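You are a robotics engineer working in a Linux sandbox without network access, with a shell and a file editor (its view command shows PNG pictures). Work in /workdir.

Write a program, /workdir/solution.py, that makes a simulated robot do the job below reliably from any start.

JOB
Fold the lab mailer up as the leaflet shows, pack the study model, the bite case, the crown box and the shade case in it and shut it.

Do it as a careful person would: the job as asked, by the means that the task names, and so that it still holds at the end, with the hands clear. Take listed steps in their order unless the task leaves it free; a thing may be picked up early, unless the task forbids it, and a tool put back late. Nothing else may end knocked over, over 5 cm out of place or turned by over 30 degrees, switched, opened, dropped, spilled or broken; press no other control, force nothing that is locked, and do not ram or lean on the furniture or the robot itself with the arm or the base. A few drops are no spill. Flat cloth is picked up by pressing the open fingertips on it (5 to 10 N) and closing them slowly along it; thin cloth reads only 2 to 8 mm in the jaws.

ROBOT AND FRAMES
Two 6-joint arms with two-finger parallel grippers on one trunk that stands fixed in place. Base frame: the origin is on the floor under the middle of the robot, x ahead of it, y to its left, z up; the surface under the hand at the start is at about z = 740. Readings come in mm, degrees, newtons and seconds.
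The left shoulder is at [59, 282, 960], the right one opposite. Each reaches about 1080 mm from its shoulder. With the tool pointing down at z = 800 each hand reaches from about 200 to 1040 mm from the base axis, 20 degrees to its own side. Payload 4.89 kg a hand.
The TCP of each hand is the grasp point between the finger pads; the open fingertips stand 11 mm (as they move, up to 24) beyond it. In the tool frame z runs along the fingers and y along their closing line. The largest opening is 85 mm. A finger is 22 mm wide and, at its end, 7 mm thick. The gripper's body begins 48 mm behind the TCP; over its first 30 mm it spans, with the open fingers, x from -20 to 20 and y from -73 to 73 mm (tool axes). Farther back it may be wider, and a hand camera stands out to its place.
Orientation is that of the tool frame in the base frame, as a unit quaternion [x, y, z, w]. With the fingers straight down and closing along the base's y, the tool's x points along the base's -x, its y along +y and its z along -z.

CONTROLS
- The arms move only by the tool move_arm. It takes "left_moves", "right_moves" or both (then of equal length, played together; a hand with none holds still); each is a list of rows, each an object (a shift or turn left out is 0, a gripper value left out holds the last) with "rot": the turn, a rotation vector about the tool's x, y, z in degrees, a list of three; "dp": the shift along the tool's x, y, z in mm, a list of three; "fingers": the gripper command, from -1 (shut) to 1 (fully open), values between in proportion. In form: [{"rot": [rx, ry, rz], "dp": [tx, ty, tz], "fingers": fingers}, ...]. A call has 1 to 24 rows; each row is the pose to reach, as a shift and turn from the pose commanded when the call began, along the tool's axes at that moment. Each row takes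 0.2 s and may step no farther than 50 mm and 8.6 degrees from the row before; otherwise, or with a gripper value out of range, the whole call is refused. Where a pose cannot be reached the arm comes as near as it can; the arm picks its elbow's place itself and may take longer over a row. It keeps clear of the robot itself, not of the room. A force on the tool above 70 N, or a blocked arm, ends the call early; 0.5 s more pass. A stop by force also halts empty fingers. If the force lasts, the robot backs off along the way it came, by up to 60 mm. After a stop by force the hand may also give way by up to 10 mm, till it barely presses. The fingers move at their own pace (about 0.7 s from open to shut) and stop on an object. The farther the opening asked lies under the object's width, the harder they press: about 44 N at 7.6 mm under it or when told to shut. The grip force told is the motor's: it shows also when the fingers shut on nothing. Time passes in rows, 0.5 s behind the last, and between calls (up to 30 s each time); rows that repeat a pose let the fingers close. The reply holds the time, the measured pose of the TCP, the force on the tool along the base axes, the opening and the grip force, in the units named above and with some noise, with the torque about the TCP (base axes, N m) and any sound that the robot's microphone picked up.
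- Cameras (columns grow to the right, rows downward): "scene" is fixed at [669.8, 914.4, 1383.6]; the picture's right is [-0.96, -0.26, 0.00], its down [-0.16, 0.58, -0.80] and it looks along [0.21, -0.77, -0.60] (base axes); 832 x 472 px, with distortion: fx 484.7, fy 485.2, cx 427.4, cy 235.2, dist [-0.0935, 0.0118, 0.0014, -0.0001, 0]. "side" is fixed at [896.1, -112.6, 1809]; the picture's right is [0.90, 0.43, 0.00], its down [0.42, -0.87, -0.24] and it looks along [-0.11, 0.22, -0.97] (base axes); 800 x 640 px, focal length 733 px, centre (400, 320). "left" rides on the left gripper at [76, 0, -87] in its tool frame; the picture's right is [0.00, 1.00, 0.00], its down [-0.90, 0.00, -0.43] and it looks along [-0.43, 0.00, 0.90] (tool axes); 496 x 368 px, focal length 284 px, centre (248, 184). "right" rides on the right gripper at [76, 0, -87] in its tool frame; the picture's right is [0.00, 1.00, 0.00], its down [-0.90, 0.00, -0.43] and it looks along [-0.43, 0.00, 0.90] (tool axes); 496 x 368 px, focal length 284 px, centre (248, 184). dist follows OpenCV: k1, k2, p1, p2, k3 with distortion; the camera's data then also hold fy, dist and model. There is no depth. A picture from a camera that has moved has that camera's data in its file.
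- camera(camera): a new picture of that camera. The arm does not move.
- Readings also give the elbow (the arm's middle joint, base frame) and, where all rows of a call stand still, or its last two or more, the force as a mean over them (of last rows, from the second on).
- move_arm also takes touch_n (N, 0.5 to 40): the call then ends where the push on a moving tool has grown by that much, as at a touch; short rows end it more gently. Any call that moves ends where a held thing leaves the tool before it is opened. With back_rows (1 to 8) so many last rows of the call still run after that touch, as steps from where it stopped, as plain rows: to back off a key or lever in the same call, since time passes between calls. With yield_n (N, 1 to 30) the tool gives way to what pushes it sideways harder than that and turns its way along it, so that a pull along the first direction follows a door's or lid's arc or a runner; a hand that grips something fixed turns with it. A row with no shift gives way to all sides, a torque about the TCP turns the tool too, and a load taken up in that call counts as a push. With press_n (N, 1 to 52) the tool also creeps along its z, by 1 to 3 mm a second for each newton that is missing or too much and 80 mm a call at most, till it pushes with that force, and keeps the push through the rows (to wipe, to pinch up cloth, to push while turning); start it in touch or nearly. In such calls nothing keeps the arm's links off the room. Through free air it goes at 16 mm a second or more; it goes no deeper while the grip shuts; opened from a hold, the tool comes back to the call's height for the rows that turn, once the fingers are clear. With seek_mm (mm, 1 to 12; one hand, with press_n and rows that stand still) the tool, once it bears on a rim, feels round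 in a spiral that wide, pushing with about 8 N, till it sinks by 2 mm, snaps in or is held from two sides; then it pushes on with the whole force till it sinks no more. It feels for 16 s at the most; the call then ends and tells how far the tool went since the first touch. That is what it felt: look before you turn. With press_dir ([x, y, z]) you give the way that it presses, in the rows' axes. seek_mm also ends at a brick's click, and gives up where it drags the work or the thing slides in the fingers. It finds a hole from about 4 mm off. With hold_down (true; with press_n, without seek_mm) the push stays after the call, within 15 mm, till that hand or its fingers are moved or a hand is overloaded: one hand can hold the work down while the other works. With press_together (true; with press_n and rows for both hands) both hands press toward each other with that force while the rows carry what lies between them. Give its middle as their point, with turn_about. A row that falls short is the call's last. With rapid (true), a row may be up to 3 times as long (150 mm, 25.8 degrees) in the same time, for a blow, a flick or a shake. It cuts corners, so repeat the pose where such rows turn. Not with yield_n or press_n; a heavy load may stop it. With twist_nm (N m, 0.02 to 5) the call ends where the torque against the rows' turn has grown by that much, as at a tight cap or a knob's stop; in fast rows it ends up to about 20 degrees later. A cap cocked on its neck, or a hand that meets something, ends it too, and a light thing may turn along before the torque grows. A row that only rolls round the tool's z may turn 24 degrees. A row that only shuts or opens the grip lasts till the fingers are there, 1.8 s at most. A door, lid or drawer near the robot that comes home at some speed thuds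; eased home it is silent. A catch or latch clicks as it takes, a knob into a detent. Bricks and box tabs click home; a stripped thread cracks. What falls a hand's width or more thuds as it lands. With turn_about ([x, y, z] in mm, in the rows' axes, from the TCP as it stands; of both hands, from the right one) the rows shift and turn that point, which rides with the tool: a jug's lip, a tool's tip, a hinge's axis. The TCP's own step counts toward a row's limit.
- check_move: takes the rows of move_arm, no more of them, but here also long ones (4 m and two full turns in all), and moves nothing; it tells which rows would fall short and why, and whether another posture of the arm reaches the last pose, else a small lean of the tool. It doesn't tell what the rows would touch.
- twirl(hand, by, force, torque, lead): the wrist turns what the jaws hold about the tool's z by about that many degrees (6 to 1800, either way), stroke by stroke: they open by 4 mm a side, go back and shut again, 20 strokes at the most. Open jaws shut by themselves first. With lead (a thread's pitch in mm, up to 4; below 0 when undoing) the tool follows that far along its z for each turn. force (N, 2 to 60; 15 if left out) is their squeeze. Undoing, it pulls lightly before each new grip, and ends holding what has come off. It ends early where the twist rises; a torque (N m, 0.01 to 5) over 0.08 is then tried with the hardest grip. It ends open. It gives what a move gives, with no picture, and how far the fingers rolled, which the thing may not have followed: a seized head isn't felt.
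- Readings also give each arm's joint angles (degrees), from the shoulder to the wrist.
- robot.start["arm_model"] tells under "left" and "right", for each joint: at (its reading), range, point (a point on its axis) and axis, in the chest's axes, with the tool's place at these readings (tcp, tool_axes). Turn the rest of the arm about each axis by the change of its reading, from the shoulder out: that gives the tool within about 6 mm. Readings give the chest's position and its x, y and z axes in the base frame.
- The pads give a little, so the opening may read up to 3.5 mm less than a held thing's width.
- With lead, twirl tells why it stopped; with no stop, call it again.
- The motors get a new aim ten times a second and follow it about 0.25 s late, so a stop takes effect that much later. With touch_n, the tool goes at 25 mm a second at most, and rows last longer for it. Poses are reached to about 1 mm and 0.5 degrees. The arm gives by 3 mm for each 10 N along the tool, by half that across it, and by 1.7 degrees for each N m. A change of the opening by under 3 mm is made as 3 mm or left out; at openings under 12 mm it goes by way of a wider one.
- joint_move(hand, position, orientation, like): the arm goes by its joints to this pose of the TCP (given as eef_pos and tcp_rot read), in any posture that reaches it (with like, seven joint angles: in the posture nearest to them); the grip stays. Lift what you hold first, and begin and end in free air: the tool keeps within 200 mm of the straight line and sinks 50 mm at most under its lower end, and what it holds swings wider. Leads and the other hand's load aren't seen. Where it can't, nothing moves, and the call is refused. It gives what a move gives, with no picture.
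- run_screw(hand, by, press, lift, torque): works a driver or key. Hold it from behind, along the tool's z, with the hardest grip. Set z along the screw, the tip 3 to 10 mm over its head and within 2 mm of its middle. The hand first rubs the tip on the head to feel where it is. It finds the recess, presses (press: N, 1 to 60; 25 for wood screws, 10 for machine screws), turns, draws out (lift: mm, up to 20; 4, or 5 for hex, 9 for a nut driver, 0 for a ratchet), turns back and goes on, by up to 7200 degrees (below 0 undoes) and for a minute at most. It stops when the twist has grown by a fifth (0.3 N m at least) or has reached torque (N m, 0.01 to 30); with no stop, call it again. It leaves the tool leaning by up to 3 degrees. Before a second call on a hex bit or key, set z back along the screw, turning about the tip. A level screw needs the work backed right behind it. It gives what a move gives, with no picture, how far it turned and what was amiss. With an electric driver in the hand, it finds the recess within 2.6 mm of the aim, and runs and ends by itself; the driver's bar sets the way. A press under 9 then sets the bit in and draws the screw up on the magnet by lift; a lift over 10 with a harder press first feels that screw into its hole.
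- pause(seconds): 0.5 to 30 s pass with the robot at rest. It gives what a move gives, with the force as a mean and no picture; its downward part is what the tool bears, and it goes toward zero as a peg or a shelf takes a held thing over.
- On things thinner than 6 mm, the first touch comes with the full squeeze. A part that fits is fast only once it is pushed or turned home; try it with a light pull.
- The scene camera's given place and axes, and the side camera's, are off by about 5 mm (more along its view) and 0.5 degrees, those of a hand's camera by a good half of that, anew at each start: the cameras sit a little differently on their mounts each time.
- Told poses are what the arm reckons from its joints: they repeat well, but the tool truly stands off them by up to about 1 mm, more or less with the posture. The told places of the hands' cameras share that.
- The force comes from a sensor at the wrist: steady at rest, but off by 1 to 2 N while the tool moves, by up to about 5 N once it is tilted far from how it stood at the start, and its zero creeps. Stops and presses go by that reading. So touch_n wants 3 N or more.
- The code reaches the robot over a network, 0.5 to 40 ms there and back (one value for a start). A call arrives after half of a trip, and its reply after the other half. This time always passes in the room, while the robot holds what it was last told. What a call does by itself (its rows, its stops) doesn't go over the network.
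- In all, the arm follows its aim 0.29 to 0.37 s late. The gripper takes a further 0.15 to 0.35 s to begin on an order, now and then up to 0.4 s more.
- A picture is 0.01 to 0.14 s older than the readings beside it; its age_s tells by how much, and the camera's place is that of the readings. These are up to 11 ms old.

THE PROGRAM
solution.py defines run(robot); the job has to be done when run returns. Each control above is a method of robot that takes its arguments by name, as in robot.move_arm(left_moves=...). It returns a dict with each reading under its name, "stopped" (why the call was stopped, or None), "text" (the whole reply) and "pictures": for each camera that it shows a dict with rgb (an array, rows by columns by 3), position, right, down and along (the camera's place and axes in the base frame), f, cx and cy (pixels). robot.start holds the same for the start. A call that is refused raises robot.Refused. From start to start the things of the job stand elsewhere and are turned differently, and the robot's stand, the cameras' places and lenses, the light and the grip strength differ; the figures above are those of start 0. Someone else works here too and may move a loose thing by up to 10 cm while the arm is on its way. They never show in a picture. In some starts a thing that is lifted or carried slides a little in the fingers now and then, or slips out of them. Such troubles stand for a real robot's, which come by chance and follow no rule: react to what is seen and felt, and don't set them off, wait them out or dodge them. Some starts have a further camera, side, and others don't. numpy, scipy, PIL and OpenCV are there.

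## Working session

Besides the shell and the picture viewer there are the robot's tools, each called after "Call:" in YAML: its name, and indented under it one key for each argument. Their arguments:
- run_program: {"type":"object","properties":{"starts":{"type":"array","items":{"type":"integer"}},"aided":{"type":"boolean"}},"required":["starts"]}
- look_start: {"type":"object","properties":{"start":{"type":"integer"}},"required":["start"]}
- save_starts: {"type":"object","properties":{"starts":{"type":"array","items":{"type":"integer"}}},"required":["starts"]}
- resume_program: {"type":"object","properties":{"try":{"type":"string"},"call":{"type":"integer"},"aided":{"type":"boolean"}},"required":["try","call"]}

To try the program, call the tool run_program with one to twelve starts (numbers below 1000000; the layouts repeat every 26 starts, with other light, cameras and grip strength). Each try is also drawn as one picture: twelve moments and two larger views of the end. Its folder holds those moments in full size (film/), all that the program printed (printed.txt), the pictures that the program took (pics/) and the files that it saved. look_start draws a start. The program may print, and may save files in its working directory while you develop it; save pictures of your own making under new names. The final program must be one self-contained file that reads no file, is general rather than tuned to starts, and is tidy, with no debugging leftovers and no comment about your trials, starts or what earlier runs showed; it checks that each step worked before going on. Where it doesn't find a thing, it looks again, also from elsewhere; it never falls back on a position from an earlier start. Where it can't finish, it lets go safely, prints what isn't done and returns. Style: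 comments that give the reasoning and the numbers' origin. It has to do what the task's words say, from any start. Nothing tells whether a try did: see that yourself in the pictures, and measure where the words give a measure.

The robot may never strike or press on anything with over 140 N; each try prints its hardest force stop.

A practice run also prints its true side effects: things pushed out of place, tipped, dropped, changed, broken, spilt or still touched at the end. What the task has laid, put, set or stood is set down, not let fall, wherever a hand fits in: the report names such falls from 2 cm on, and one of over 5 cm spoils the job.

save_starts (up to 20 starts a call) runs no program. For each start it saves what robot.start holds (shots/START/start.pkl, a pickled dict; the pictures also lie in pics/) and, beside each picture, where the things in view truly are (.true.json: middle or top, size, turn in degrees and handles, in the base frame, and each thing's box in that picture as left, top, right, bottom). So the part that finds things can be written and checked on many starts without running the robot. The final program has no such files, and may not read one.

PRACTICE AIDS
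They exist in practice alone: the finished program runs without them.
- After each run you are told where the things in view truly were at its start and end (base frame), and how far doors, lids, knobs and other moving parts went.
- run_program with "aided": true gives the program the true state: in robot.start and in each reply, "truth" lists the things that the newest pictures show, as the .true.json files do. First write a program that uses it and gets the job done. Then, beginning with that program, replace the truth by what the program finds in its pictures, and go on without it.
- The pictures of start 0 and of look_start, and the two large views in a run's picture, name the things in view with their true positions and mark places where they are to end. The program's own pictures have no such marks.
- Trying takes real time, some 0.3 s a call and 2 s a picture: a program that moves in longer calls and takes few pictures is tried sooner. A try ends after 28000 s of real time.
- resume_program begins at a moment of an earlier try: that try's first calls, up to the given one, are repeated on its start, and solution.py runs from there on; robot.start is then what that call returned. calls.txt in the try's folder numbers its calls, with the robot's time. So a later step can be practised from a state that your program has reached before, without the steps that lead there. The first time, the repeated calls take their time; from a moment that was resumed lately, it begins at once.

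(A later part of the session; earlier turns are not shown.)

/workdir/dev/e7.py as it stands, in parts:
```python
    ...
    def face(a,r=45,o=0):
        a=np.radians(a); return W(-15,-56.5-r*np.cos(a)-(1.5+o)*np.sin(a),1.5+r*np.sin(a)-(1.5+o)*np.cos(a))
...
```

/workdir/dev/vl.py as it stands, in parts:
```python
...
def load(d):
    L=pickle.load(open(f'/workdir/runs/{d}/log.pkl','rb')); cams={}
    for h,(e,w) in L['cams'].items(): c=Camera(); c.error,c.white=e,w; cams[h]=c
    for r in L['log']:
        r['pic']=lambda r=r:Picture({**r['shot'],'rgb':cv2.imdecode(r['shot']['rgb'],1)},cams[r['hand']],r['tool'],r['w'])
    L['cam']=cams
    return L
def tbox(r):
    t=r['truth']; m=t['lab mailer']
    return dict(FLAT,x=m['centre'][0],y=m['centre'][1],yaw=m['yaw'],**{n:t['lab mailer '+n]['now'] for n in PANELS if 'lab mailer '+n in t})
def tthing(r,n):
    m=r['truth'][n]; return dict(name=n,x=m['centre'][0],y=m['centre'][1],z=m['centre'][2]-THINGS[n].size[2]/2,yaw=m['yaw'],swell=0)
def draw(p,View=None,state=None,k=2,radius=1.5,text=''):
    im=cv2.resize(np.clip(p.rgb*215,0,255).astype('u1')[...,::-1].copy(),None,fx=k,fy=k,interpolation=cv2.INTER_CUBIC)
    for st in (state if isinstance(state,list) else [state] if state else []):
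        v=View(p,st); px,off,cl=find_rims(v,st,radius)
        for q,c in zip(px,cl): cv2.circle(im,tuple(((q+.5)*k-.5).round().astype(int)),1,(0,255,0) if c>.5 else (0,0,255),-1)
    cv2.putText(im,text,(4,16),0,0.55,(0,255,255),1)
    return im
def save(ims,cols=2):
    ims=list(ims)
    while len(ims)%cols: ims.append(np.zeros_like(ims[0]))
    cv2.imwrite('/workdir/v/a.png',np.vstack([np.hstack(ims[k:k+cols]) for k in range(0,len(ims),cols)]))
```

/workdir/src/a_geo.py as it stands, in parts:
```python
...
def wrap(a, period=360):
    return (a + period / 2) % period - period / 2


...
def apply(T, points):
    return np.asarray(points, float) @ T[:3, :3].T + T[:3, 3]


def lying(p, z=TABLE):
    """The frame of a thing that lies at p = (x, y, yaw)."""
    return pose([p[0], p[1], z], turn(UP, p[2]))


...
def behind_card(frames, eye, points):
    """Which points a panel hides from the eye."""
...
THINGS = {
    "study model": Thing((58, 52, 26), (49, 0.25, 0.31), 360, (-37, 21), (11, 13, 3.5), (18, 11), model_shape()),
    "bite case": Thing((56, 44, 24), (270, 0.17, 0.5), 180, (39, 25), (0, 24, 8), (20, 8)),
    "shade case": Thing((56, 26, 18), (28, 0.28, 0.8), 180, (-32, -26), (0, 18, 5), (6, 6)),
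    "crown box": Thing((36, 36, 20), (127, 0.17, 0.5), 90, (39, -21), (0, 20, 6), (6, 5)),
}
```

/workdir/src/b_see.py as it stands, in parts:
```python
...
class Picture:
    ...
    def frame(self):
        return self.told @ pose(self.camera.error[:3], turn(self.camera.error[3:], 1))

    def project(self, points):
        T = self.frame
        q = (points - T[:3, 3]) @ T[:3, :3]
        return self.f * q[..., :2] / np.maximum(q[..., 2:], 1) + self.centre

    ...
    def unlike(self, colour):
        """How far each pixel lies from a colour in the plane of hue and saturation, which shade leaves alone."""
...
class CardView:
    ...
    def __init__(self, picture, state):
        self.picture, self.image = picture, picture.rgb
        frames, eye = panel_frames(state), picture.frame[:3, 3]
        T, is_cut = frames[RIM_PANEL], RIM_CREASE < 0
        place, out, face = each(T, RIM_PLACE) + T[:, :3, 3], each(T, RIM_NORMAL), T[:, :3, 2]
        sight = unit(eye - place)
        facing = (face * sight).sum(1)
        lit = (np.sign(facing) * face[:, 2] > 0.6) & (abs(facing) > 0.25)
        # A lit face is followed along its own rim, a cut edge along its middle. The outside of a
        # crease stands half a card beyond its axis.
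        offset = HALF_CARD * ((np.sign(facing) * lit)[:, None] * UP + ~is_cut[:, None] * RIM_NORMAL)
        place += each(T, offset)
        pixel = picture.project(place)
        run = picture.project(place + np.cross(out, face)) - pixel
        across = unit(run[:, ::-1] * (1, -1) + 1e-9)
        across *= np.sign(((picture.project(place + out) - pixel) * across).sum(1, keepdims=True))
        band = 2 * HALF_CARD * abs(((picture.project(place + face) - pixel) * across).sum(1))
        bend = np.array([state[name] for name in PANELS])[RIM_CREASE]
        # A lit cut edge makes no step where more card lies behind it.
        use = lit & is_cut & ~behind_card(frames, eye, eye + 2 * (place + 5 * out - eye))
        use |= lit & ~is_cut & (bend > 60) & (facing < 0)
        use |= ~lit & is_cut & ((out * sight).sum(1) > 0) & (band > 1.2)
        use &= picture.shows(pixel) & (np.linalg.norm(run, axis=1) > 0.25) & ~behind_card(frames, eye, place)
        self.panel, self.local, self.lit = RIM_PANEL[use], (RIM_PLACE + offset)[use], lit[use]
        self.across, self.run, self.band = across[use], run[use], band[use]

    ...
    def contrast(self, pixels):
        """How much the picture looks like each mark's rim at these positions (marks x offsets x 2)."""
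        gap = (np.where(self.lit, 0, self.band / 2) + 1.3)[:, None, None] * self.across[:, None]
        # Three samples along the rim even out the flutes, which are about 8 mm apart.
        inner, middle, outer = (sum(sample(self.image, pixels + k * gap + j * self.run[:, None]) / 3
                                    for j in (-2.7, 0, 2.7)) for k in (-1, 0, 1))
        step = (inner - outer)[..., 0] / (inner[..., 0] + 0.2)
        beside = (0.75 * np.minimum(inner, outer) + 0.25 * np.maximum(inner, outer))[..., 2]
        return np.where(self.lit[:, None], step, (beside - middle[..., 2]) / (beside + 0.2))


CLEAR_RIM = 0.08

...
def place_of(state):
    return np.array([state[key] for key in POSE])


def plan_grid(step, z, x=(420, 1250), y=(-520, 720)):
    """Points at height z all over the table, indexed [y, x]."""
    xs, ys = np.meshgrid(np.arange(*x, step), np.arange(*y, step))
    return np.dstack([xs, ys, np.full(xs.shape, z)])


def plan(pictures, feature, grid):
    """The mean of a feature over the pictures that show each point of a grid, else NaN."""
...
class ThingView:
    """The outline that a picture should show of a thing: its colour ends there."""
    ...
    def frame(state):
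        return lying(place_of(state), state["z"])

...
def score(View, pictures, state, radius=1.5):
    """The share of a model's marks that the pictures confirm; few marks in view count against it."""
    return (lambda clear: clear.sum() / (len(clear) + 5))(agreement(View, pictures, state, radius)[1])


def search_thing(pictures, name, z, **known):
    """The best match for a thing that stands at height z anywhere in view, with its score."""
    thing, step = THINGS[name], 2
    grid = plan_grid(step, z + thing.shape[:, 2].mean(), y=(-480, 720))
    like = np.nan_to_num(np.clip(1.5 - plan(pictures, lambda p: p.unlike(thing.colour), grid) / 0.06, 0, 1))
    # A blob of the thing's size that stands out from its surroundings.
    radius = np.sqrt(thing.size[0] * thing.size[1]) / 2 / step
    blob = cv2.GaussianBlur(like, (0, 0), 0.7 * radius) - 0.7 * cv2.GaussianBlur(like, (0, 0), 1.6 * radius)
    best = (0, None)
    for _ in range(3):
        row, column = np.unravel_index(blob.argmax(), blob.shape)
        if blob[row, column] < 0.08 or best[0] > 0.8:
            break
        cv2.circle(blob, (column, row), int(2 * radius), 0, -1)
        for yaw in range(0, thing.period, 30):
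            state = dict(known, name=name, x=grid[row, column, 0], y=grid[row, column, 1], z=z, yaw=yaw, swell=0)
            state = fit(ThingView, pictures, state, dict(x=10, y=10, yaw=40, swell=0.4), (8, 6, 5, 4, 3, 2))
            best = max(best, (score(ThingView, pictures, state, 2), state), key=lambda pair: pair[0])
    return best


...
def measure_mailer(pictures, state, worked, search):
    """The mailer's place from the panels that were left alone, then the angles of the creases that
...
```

View /workdir/v/a.png

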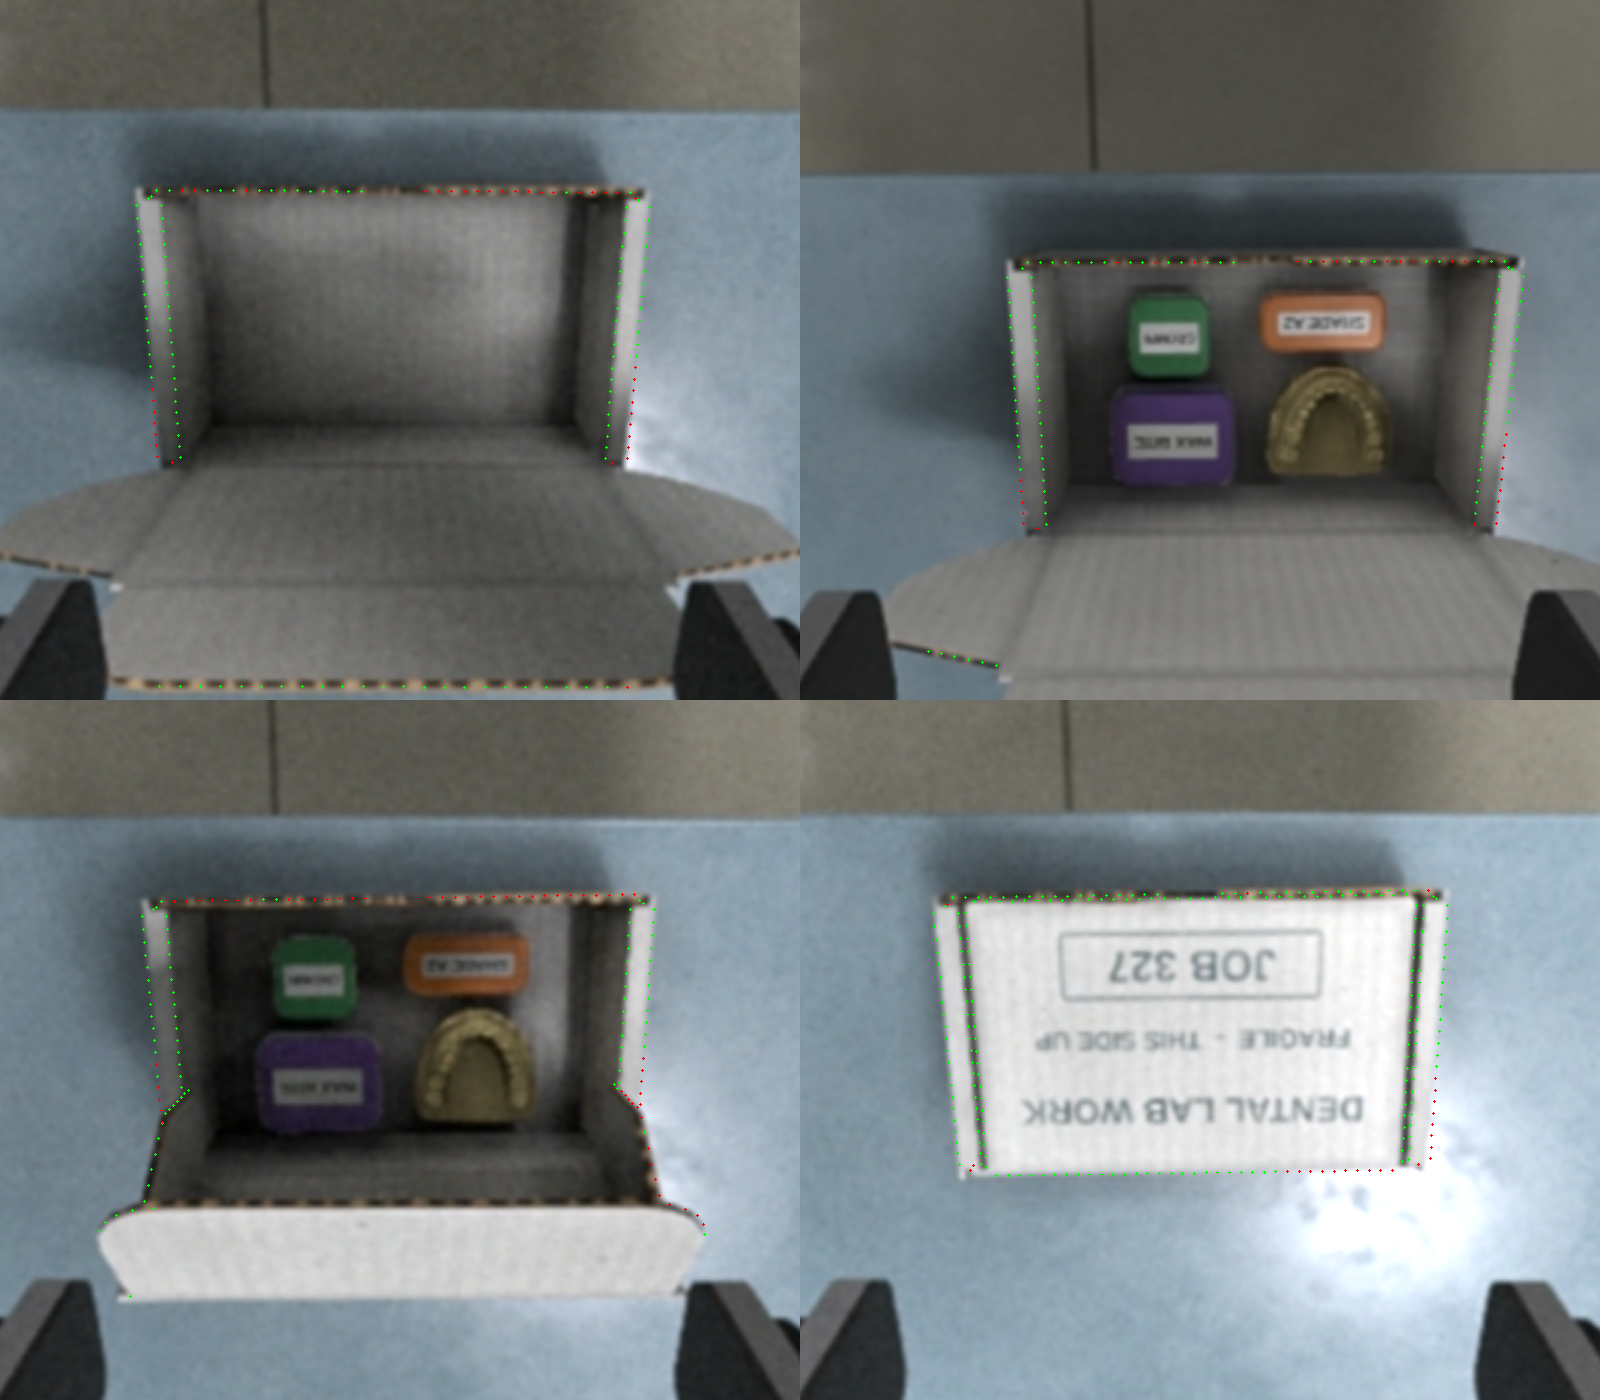

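```bash
cd /workdir && cat > dev/e8.py <<'EOF'
exec(open('/workdir/dev/vl.py').read())
def ab(n): return ''.join(w[0] for w in n.split()).upper() if ' ' in n else n
for d in sys.argv[2:]:
    L=load(d)
    for i,r in enumerate(L['log']):
        if r['tag']!='survey': continue
        t=tbox(r)
        if t['back wall']<int(sys.argv[1]) : continue
        p=r['pic'](); s=measure_mailer([p],r['box'],r['worked'],False)
        wrong=max(score(CardView,[p],{**s,k:s[k]+dd}) for k,dd in (('x',6),('x',-6),('y',6),('y',-6)))
        print(d[-3:],i,r['hand'][0],f"q={score(CardView,[p],s):.2f} wrong={wrong:.2f}",wrap(place_of(s)-place_of(t)),' '.join(f"{ab(k)}={s[k]:.0f}/{t[k]:.0f}" for k in r['worked']))
EOF
python - <<'EOF'
import re
p='/workdir/src/b_see.py'; s=open(p).read()
s=s.replace('''        return np.where(self.lit[:, None], step, (beside - middle[..., 2]) / (beside + 0.2))''','''        valley = (beside - middle[..., 2]) / (beside + 0.2)
        inner, middle, outer = ((c[..., 0] - c[..., 2]) / (c[..., 0] + 0.1) for c in (inner, middle, outer))
        return np.where(self.lit[:, None], step, np.maximum(valley, middle - 0.75 * np.maximum(inner, outer) - 0.25 * np.minimum(inner, outer)))''')
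open(p,'w').write(s)
EOF
python dev/e8.py 86 041_start100 041_start101 041_start105
```

```text
100 16 l q=0.89 wrong=0.46 [-1.1 -1.1  0.3] BW=88/88 FW=87/88 LOW=89/90
100 17 l q=0.80 wrong=0.49 [-0.1 -0.4  0. ] BW=89/89 FW=88/89 ROW=90/90
100 18 l q=0.82 wrong=0.48 [-0.6 -0.7  0.3] 
100 25 r q=0.79 wrong=0.50 [-0.8 -0.6  0.2] 
100 32 r q=0.78 wrong=0.56 [-0.3 -0.5  0.2] 
100 33 r q=0.81 wrong=0.44 [-0.5 -1.5  0.3] 
100 40 r q=0.79 wrong=0.55 [-0.4 -0.8  0.3] 
100 47 r q=0.78 wrong=0.51 [-0.3 -0.7  0.3] 
100 48 r q=0.80 wrong=0.43 [-0.5 -1.6  0.2] 
100 49 l q=0.80 wrong=0.39 [ 1.4 -0.6  0.3] LLW=104/103 RLW=104/104 TF=61/52
100 50 l q=0.87 wrong=0.59 [-0.9 -0.4 -0.5] lid=92/90
101 16 l q=0.86 wrong=0.46 [ 0.2 -2.1 -0.1] BW=88/88 FW=87/88 LOW=88/90
101 17 l q=0.79 wrong=0.49 [ 1.  -1.5 -0.1] BW=89/89 FW=88/89 ROW=90/90
101 18 l q=0.77 wrong=0.41 [-0.8 -1.  -0.3] BW=89/89 FW=90/89 ROW=90/90
101 19 l q=0.80 wrong=0.48 [ 2.1 -0.9  0.1] 
101 26 r q=0.77 wrong=0.58 [ 1.3 -1.4  0. ] 
101 33 r q=0.76 wrong=0.56 [ 1.7 -1.8 -0.1] 
101 40 r q=0.77 wrong=0.52 [ 1.8 -1.7  0. ] 
101 47 r q=0.77 wrong=0.57 [ 1.9 -1.9 -0. ] 
101 48 l q=0.72 wrong=0.35 [ 2.9 -1.4  0.4] LLW=100/99 RLW=104/104 TF=124/53
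101 49 l q=0.87 wrong=0.59 [-0.1 -0.6 -0.1] lid=92/90
105 16 l q=0.90 wrong=0.50 [ 0.1 -0.8 -0.4] BW=88/88 FW=87/88 LOW=89/90
105 17 l q=0.82 wrong=0.47 [ 1.  -0.9 -0.2] BW=89/89 FW=88/89 ROW=90/90
105 18 l q=0.81 wrong=0.46 [ 1.5 -1.1 -0.1] 
105 25 r q=0.76 wrong=0.53 [ 0.6 -0.7  0.1] 
105 26 r q=0.80 wrong=0.43 [ 1.3 -0.5  0.1] 
105 33 r q=0.77 wrong=0.53 [ 0.8 -0.4  0.2] 
105 34 r q=0.77 wrong=0.42 [ 1.  -0.3  0.2] 
105 41 r q=0.76 wrong=0.47 [ 0.6 -0.7  0.2] 
105 42 r q=0.79 wrong=0.43 [ 1.1 -0.5  0.2] 
105 49 r q=0.77 wrong=0.49 [ 1.1 -0.4  0.2] 
105 50 r q=0.78 wrong=0.44 [ 0.8 -0.8  0.2] 
105 51 l q=0.75 wrong=0.36 [ 2.2 -1.   0.6] LLW=104/103 RLW=103/104 TF=124/53
105 52 l q=0.89 wrong=0.60 [ 0.2  0.3 -0.2] lid=92/91
```

```bash
cd /workdir && python - <<'EOF'
p='/workdir/src/b_see.py'; s=open(p).read()
s=s.replace('''        lit = (np.sign(facing) * face[:, 2] > 0.6) & (abs(facing) > 0.25)
''','''        lit = (np.sign(facing) * face[:, 2] > 0.6) & (abs(facing) > 0.25)
        # A lit face makes no step at its cut edge where more card lies behind it.
        lit &= ~is_cut | ~behind_card(frames, eye, eye + 2 * (place + 5 * out - eye))
''')
s=s.replace('''        # A lit cut edge makes no step where more card lies behind it.
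        use = lit & is_cut & ~behind_card(frames, eye, eye + 2 * (place + 5 * out - eye))
        use |= lit & ~is_cut & (bend > 60) & (facing < 0)
        use |= ~lit & is_cut & ((out * sight).sum(1) > 0) & (band > 1.2)
''','''        use = np.where(lit, is_cut | (bend > 60) & (facing < 0), is_cut & ((out * sight).sum(1) > 0) & (band > 1.2))
''')
a=s.index("        step = (inner - outer)[..., 0]"); b=s.index("CLEAR_RIM = ")
s=s[:a]+'''        red, blue = np.array([inner, middle, outer])[..., 0], np.array([inner, middle, outer])[..., 2]
        warmth = (red - blue) / (red + 0.1)

        def dip(c):
            return 0.75 * np.minimum(c[0], c[2]) + 0.25 * np.maximum(c[0], c[2]) - c[1]

        return np.where(self.lit[:, None], np.maximum((red[0] - red[2]) / (red[0] + 0.2), (warmth[0] - warmth[2]) / 2),
                        np.maximum(dip(blue) / (dip(blue) + blue[1] + 0.2), dip(-warmth)))


'''+s[b:]
open(p,'w').write(s)
EOF
python dev/e8.py 0 041_start100 041_start101 | cut -c1-110
```

```text
100 8 l q=0.95 wrong=0.52 [-0.9 -0.   0.1] 
100 11 l q=0.95 wrong=0.52 [-1.1 -0.   0. ] 
100 12 l q=0.98 wrong=0.64 [-1.4 -0.4 -0.2] BW=82/82
100 13 l q=0.97 wrong=0.73 [-1.1 -0.6 -0.2] BW=82/82 FW=81/82
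100 14 l q=0.97 wrong=0.63 [-1.6 -0.4 -0.3] BW=75/74 FW=75/75 RBE=92/92 RFE=91/91
100 15 l q=0.97 wrong=0.55 [-0.6 -0.6 -0.2] BW=75/75 FW=75/76 LBE=94/92 LFE=93/91
100 16 l q=0.89 wrong=0.46 [-1.1 -1.1  0.3] BW=88/88 FW=87/88 LOW=89/90
100 17 l q=0.83 wrong=0.51 [-0.4 -0.4  0. ] BW=89/89 FW=89/89 ROW=90/90
100 18 l q=0.84 wrong=0.50 [-0.6 -0.6  0.3] 
100 25 r q=0.80 wrong=0.51 [-0.8 -0.6  0.2] 
100 32 r q=0.79 wrong=0.57 [-0.3 -0.5  0.3] 
100 33 r q=0.82 wrong=0.45 [-0.6 -1.5  0.3] 
100 40 r q=0.81 wrong=0.56 [-0.4 -0.8  0.3] 
100 47 r q=0.79 wrong=0.52 [-0.3 -0.7  0.3] 
100 48 r q=0.81 wrong=0.45 [-0.5 -1.6  0.2] 
100 49 l q=0.90 wrong=0.43 [ 1.4 -0.7 -0. ] LLW=103/103 RLW=104/104 TF=51/52
100 50 l q=0.87 wrong=0.59 [-0.9 -0.4 -0.5] lid=92/90
101 11 l q=0.95 wrong=0.43 [ 0.4 -1.   0.4] 
101 12 l q=0.97 wrong=0.63 [ 0.5 -0.8 -0. ] BW=83/82
101 13 l q=0.96 wrong=0.72 [ 0.4 -1.2 -0. ] BW=82/82 FW=82/83
101 14 l q=0.95 wrong=0.61 [ 0.2 -0.7 -0.1] BW=74/73 FW=76/76 RBE=93/92 RFE=91/90
101 15 l q=0.95 wrong=0.54 [ 0.2 -1.5 -0.1] BW=75/75 FW=77/77 LBE=94/93 LFE=92/91
101 16 l q=0.86 wrong=0.46 [ 0.2 -2.1 -0.1] BW=88/88 FW=87/88 LOW=88/90
101 17 l q=0.81 wrong=0.51 [ 1.  -1.5 -0.1] BW=89/89 FW=88/89 ROW=90/90
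101 18 l q=0.79 wrong=0.42 [-0.8 -0.9 -0.3] BW=89/89 FW=90/89 ROW=90/90
101 19 l q=0.81 wrong=0.50 [ 2.1 -0.9  0.2] 
101 26 r q=0.79 wrong=0.60 [ 1.3 -1.4  0.1] 
101 33 r q=0.77 wrong=0.58 [ 1.6 -1.7 -0. ] 
101 40 r q=0.78 wrong=0.53 [ 1.8 -1.6  0. ] 
101 47 r q=0.78 wrong=0.58 [ 1.9 -1.9  0. ] 
101 48 l q=0.88 wrong=0.40 [ 2.9 -1.3  0.3] LLW=100/99 RLW=104/104 TF=52/53
101 49 l q=0.87 wrong=0.59 [-0.1 -0.6 -0.1] lid=92/90
```

```bash
cd /workdir && grep -n "crown\|study" runs/041_start105/printed.txt | cut -c1-120; cat > /tmp/a.py <<'EOF'
exec(open('/workdir/dev/vl.py').read())
L=load('041_start105'); ims=[]
for i,r in enumerate(L['log']):
    if r['name'] in ('crown box','study model'):
        p=r['pic'](); ims.append(draw(p,ThingView,tthing(r,r['name']),k=1,radius=2,text=f"{i} {r['tag']}"))
save(ims,3)
EOF
python /tmp/a.py
```

```text
14:   find study model q=0.92 err [0.1 0.3 0.3]
15:   find study model q=0.92 err [-0.2  0.1 -0. ]
16:[173] find x2 study model [ 798.8 -197.9  270. ] 746.0 err [-0.2  0.1 -0. ]
18:   pack study model q=0.63 err [   4.8    7.  -106.6]
30:   find crown box q=0.92 err [ 2.   0.4 -2. ]
31:   find crown box q=0.00 err None
33:[257] find x2 crown box [ 878. -196.  -90.] 746.0 err [0. 0. 0.]
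35:   pack crown box q=0.75 err [-0.5  0.8 -1.4]
```

View /workdir/v/a.png

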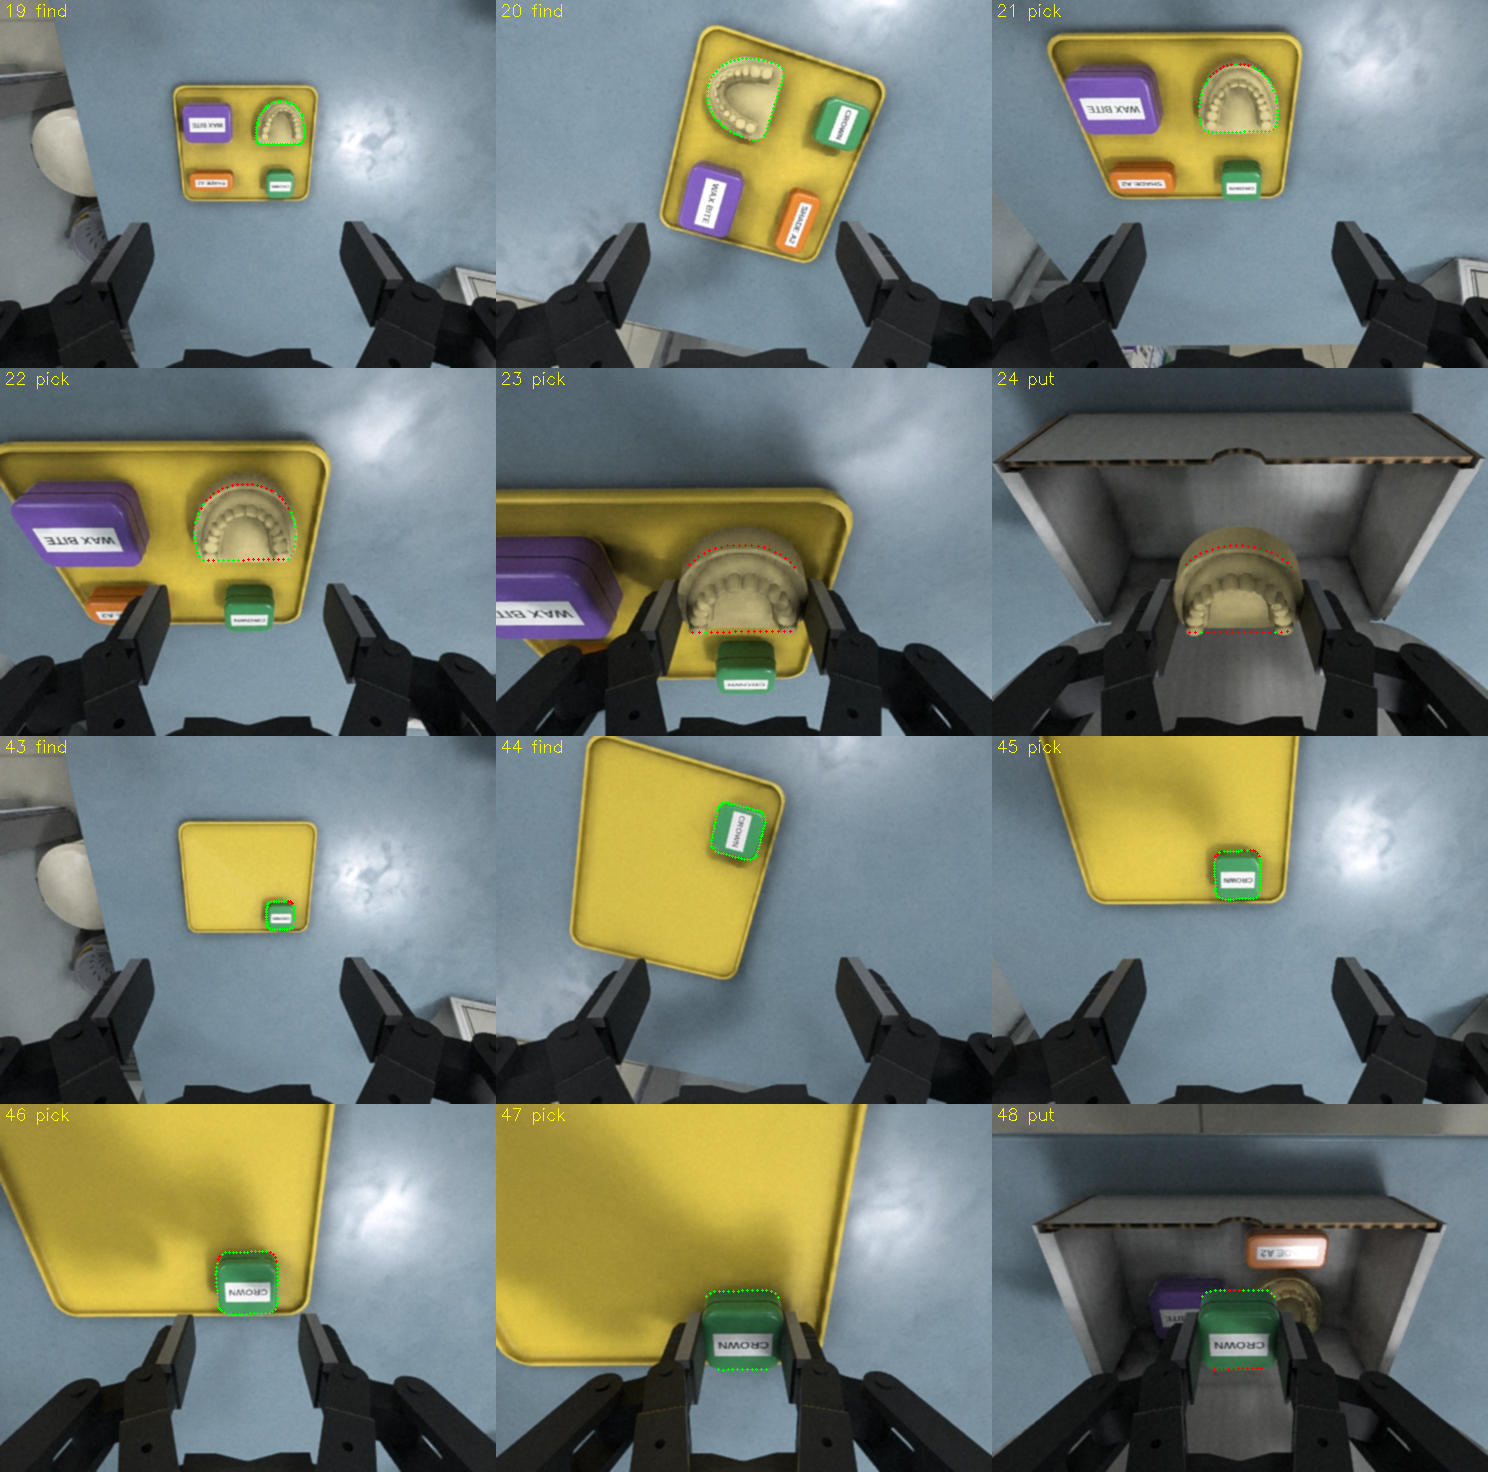

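```bash
cd /workdir && cat > /tmp/a.py <<'EOF'
exec(open('/workdir/dev/vl.py').read())
def blobv(p,name,z,t,f):
    thing, step = THINGS[name], 2
    grid = plan_grid(step, z + thing.shape[:, 2].mean(), y=(-480, 720))
    like = np.nan_to_num(f(plan([p], lambda p: p.unlike(thing.colour), grid)))
    radius = np.sqrt(thing.size[0] * thing.size[1]) / 2 / step
    blob = cv2.GaussianBlur(like, (0, 0), 0.7 * radius) - 0.7 * cv2.GaussianBlur(like, (0, 0), 1.6 * radius)
    d=np.hypot(grid[...,0]-t['x'],grid[...,1]-t['y'])
    return f"{blob[d<10].max():.2f}/{blob[d>45].max():.2f}"
def slide(a,b,thing,frame):
    top=thing.shape[thing.shape[:,2]>=12]*(0.7,0.7,1)
    x,y,w,h=cv2.boundingRect(a.project(apply(frame,top)).astype('f4'))
    m=cv2.matchTemplate(b.raw[y-25:y+h+25,x-8:x+w+8],a.raw[y:y+h,x:x+w],cv2.TM_CCOEFF_NORMED)
    r,c=np.unravel_index(m.argmax(),m.shape); return f"ncc {m.max():.2f} d=({c-8},{r-25}) size {w}x{h}"
for d in ('041_start100','041_start101','041_start105'):
    L=load(d)
    for name in THINGS:
        R=[r for r in L['log'] if r['name']==name]; P=[r['pic']() for r in R]; t=tthing(R[0],name)
        out=[blobv(p,name,746,t,f) for p in P[:2] for f in (lambda u:np.clip(1.5-u/.06,0,1),lambda u:np.clip(1.3-u/.1,0,1))]
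        q=[]
        for p in P[2:4]:
            q.append(f"{score(ThingView,[p],t,5):.2f}/"+f"{max(score(ThingView,[p],{**t,k:t[k]+dd},5) for k in 'xy' for dd in (-8,8)):.2f}")
        print(d[-3:],name[:5],*out,'|',*q,'|',slide(P[4],P[5],THINGS[name],ThingView.frame(t)),f"w={R[4]['w']} {R[5]['w']} box q={score(CardView,[P[5]],R[5]['box'],5):.2f}/{max(score(CardView,[P[5]],{**R[5]['box'],k:R[5]['box'][k]+dd},5) for k in 'xy' for dd in (-8,8)):.2f}")
EOF
python /tmp/a.py
```

```text
100 study 0.51/0.08 0.51/0.08 0.51/0.07 0.51/0.08 | 0.85/0.65 0.78/0.66 | ncc 0.68 d=(0,0) size 100x73 w=58.0 58.0 box q=0.81/0.51
100 bite  0.25/0.04 0.29/0.05 0.24/0.03 0.28/0.04 | 0.92/0.49 0.92/0.45 | ncc 0.98 d=(0,0) size 104x47 w=56.0 56.0 box q=0.81/0.50
100 shade 0.34/0.00 0.36/0.01 0.29/0.01 0.30/0.01 | 0.89/0.57 0.87/0.54 | ncc 0.90 d=(0,0) size 98x37 w=56.0 56.0 box q=0.83/0.47
100 crown 0.22/0.00 0.26/0.00 0.18/0.00 0.24/0.00 | 0.92/0.67 0.90/0.62 | ncc 0.95 d=(0,0) size 63x50 w=36.0 36.0 box q=0.83/0.49
101 study 0.51/0.07 0.51/0.08 0.50/0.07 0.51/0.07 | 0.55/0.48 0.58/0.41 | ncc 0.73 d=(-1,-2) size 93x68 w=58.0 58.0 box q=0.59/0.47
101 bite  0.23/0.05 0.28/0.06 0.21/0.03 0.26/0.03 | 0.92/0.43 0.92/0.43 | ncc 0.95 d=(0,0) size 97x45 w=56.0 56.0 box q=0.77/0.46
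101 shade 0.30/0.02 0.33/0.02 0.29/0.01 0.30/0.01 | 0.90/0.55 0.87/0.55 | ncc 0.82 d=(0,0) size 92x35 w=56.0 56.0 box q=0.77/0.45
101 crown 0.21/0.00 0.26/0.00 0.16/0.00 0.22/0.00 | 0.91/0.63 0.92/0.52 | ncc 0.91 d=(0,0) size 59x46 w=36.0 36.0 box q=0.78/0.47
105 study 0.52/0.09 0.53/0.09 0.52/0.07 0.52/0.07 | 0.86/0.44 0.72/0.64 | ncc 0.78 d=(0,0) size 91x68 w=58.0 58.0 box q=0.78/0.47
105 bite  0.18/0.03 0.25/0.04 0.16/0.03 0.24/0.03 | 0.92/0.47 0.92/0.43 | ncc 0.98 d=(0,0) size 93x45 w=56.0 56.0 box q=0.79/0.45
105 shade 0.33/0.01 0.36/0.01 0.29/0.01 0.29/0.01 | 0.85/0.50 0.88/0.59 | ncc 0.91 d=(0,0) size 89x37 w=56.0 56.0 box q=0.80/0.45
105 crown 0.16/0.00 0.24/0.02 0.07/0.00 0.16/0.00 | 0.91/0.80 0.92/0.65 | ncc 0.95 d=(0,0) size 58x46 w=36.0 36.0 box q=0.79/0.46
```

```bash
cd /workdir && sed -i 's|np.clip(1.5 - plan(pictures, lambda p: p.unlike(thing.colour), grid) / 0.06, 0, 1)|np.clip(1.3 - plan(pictures, lambda p: p.unlike(thing.colour), grid) / 0.1, 0, 1)|; s|blob\[row, column\] < 0.08|blob[row, column] < 0.06|' src/b_see.py && cat > /tmp/a.py <<'EOF'
exec(open('/workdir/dev/vl.py').read())
for d in ('041_start100','041_start101','041_start105'):
    L=load(d)
    for name in THINGS:
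        R=[r for r in L['log'] if r['name']==name]; P=[r['pic']() for r in R]; t=tthing(R[0],name)
        out=[]
        for p in (P[1],P[3]):
            q,s=search_thing([p],name,746,box=R[0]['box']); out.append(f"{q:.2f} {wrap(place_of(s)-place_of(t),THINGS[name].period)}")
        i=max(i for i,r in enumerate(L['log']) if r['name']==name)
        for r in L['log'][i+1:i+3]:
            if r['tag']=='survey' and r['hand']=='right':
                q,s=search_thing([r['pic']()],name,742.8,box=r['box']); t=tthing(r,name); out.append(f"box {q:.2f} {wrap(place_of(s)-place_of(t),THINGS[name].period)}")
        print(d[-3:],name[:5],*out,sep=' | ')
        print('       laid at',apply(np.linalg.inv(lying(place_of(tbox(r)))),[t['x'],t['y'],t['z']]),wrap(t['yaw']-tbox(r)['yaw'],180))
EOF
python /tmp/a.py; grep "put:\|pick:" runs/041_start100/trace.txt | head -13 | sed 's/\[662.*| F//' | cut -c1-190
```

```text
100 | study | 0.92 [-1.4  0.8  0.1] | 0.78 [-0.4  0.7  0.5] | box 0.92 [-1.7 -0.9  1.4]
       laid at [-36.  20.   3.] -1.0
100 | bite  | 0.92 [-0.3 -0.3 -0.9] | 0.91 [-0.9 -0.7 -0.6] | box 0.92 [-0.5  0.2 -0.4] | box 0.90 [-0.2  2.1  0.5]
       laid at [38. 26.  3.] 0.0
100 | shade | 0.92 [-0.3  0.2 -0.8] | 0.87 [-0.5 -0.2 -0.9] | box 0.89 [-0.4 -0.   0.2]
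       laid at [-30. -27.   3.] 0.0
100 | crown | 0.92 [-0.3  0.4 -1.2] | 0.86 [ 0.2 -0.3 -1.4] | box 0.92 [ 0.6 -0.2 -0.2] | box 0.88 [ 0.1 -0.   3.5]
       laid at [ 39. -21.   3.] 0.0
101 | study | 0.92 [-0.8 -0.6 -0.2] | 0.57 [-0.   0.7  0.4] | box 0.92 [-0.6 -1.6  3.1]
       laid at [-34.  22.   3.] -1.0
101 | bite  | 0.92 [-0.2 -0.9 -0.8] | 0.85 [ 0.2 -1.  -0.5] | box 0.92 [ 0.9 -0.8 -1.2]
       laid at [38. 28.  3.] 1.0
101 | shade | 0.92 [ 0.5 -0.2 -0.7] | 0.86 [ 0.7  0.4 -0.4] | box 0.86 [ 0.4 -0.6  1.1]
       laid at [-29. -23.   3.] 0.0
101 | crown | 0.92 [ 0.1 -0.4 -1.1] | 0.91 [ 1.  -0.3 -1.5] | box 0.92 [ 2.4 -1.4 -0.4]
       laid at [ 40. -26.   3.] -90.0
105 | study | 0.92 [-0.2  0.1 -0. ] | 0.56 [ 1.6  0.9 -1.2] | box 0.92 [-0.7 -0.8  2.1] | box 0.63 [   4.8    7.  -106.6]
       laid at [-35.  23.   3.] -1.0
105 | bite  | 0.92 [ 0.1 -0.2 -1. ] | 0.91 [-0.1 -0.  -0.8] | box 0.87 [ 0.3  0.2 -0.2] | box 0.72 [0.8 3.2 0.5]
       laid at [38. 26.  3.] 1.0
105 | shade | 0.92 [ 0.3  0.1 -1.1] | 0.87 [ 0.4 -0.1 -0.9] | box 0.87 [ 0.1  0.7 -0.7] | box 0.92 [ 0.6  3.1 -0.9]
       laid at [-31. -24.   3.] 1.0
105 | crown | 0.92 [ 0.3  0.1 -1.6] | 0.86 [ 0.1  0.1 -0.7] | box 0.90 [ 0.7 -0.  -1.5] | box 0.75 [-0.5  0.8 -1.7]
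       laid at [ 39. -20.   3.] 0.0
[181] t=417 pick:1345   [ 0.1 -0.9  0. ] [-1.8 -0.7 -0.1] w 84.8 85.2 0.0 tcp [ 685.1 -217.2  881.1]
[183] t=419 pick:1347   [-0.3 -0.7  0.1] [-2.1 -0.6  0.3] w 84.8 72.4 0.0 tcp [ 685.4 -216.5  816.2]
[185] t=420 pick:1349   [-0.1 -0.8  0.3] [-1.1 -0.6  0.5] w 84.8 72.4 0.0 tcp [ 685.6 -216.6  801.9]
[186] t=422 pick:1350   [-0.2 -0.6  0.2] [-1.4 -0.3  0. ] w 84.8 72.4 0.0 tcp [ 685.5 -216.7  771.1]
[187] t=424 pick:1352   [-0.2 -0.7  0. ] [-1.9 -0.7 -0.1] w 84.8 58.0 17.4 SM[ 680. -217.  759.]/0 tcp [ 685.5 -216.7  771.1]
[189] t=425 pick:1354   [-0.2 -0.7 -0.1] [-1.4 -0.6 -1.5] w 84.8 58.0 18.2 tcp [ 685.1 -216.4  811.5]
[190] t=429 put:1366   [-0.5 -0.6  0.3] [-1.7 -0.5 -0.3] w 84.8 58.0 17.9 SM[645. 175. 836.]/0 tcp [650.7 175.1 847.5]
[192] t=431 put:1370   [-0.6 -0.5  0.1] [-1.8 -0.4 -1.1] w 84.8 58.0 18.0 SM[682. 210. 795.]/11 tcp [686.9 207.8 806.5]
[193] t=432 put:1371   [-0.5 -0.8  0.1] [-1.7 -0.6 -0.1] w 84.8 58.0 17.6 tcp [686.9 207.9 787.1]
[194] t=435 put:1371   [-0.1 -0.7  0.2] [-1.6 -0.8  2.5] w 84.8 58.0 17.8 tcp [687.2 208.  772.7]
[195] t=436 put:1372   [-0.4 -0.6  0. ] [-2.  -1.   0.8] w 84.8 63.6 0.1 SM[682. 212. 756.]/0 tcp [687.2 207.9 772.8]
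[196] t=438 put:1374   [-0.2 -0.6  0.2] [-2.1 -0.7  0.2] w 84.8 63.6 0.0 tcp [676.  201.2 805.3]
[197] t=439 put:1375   [-0.7 -0.9  0.1] [-1.5 -0.6  0. ] w 84.8 63.6 0.1 tcp [665.8 200.6 864.6]
```

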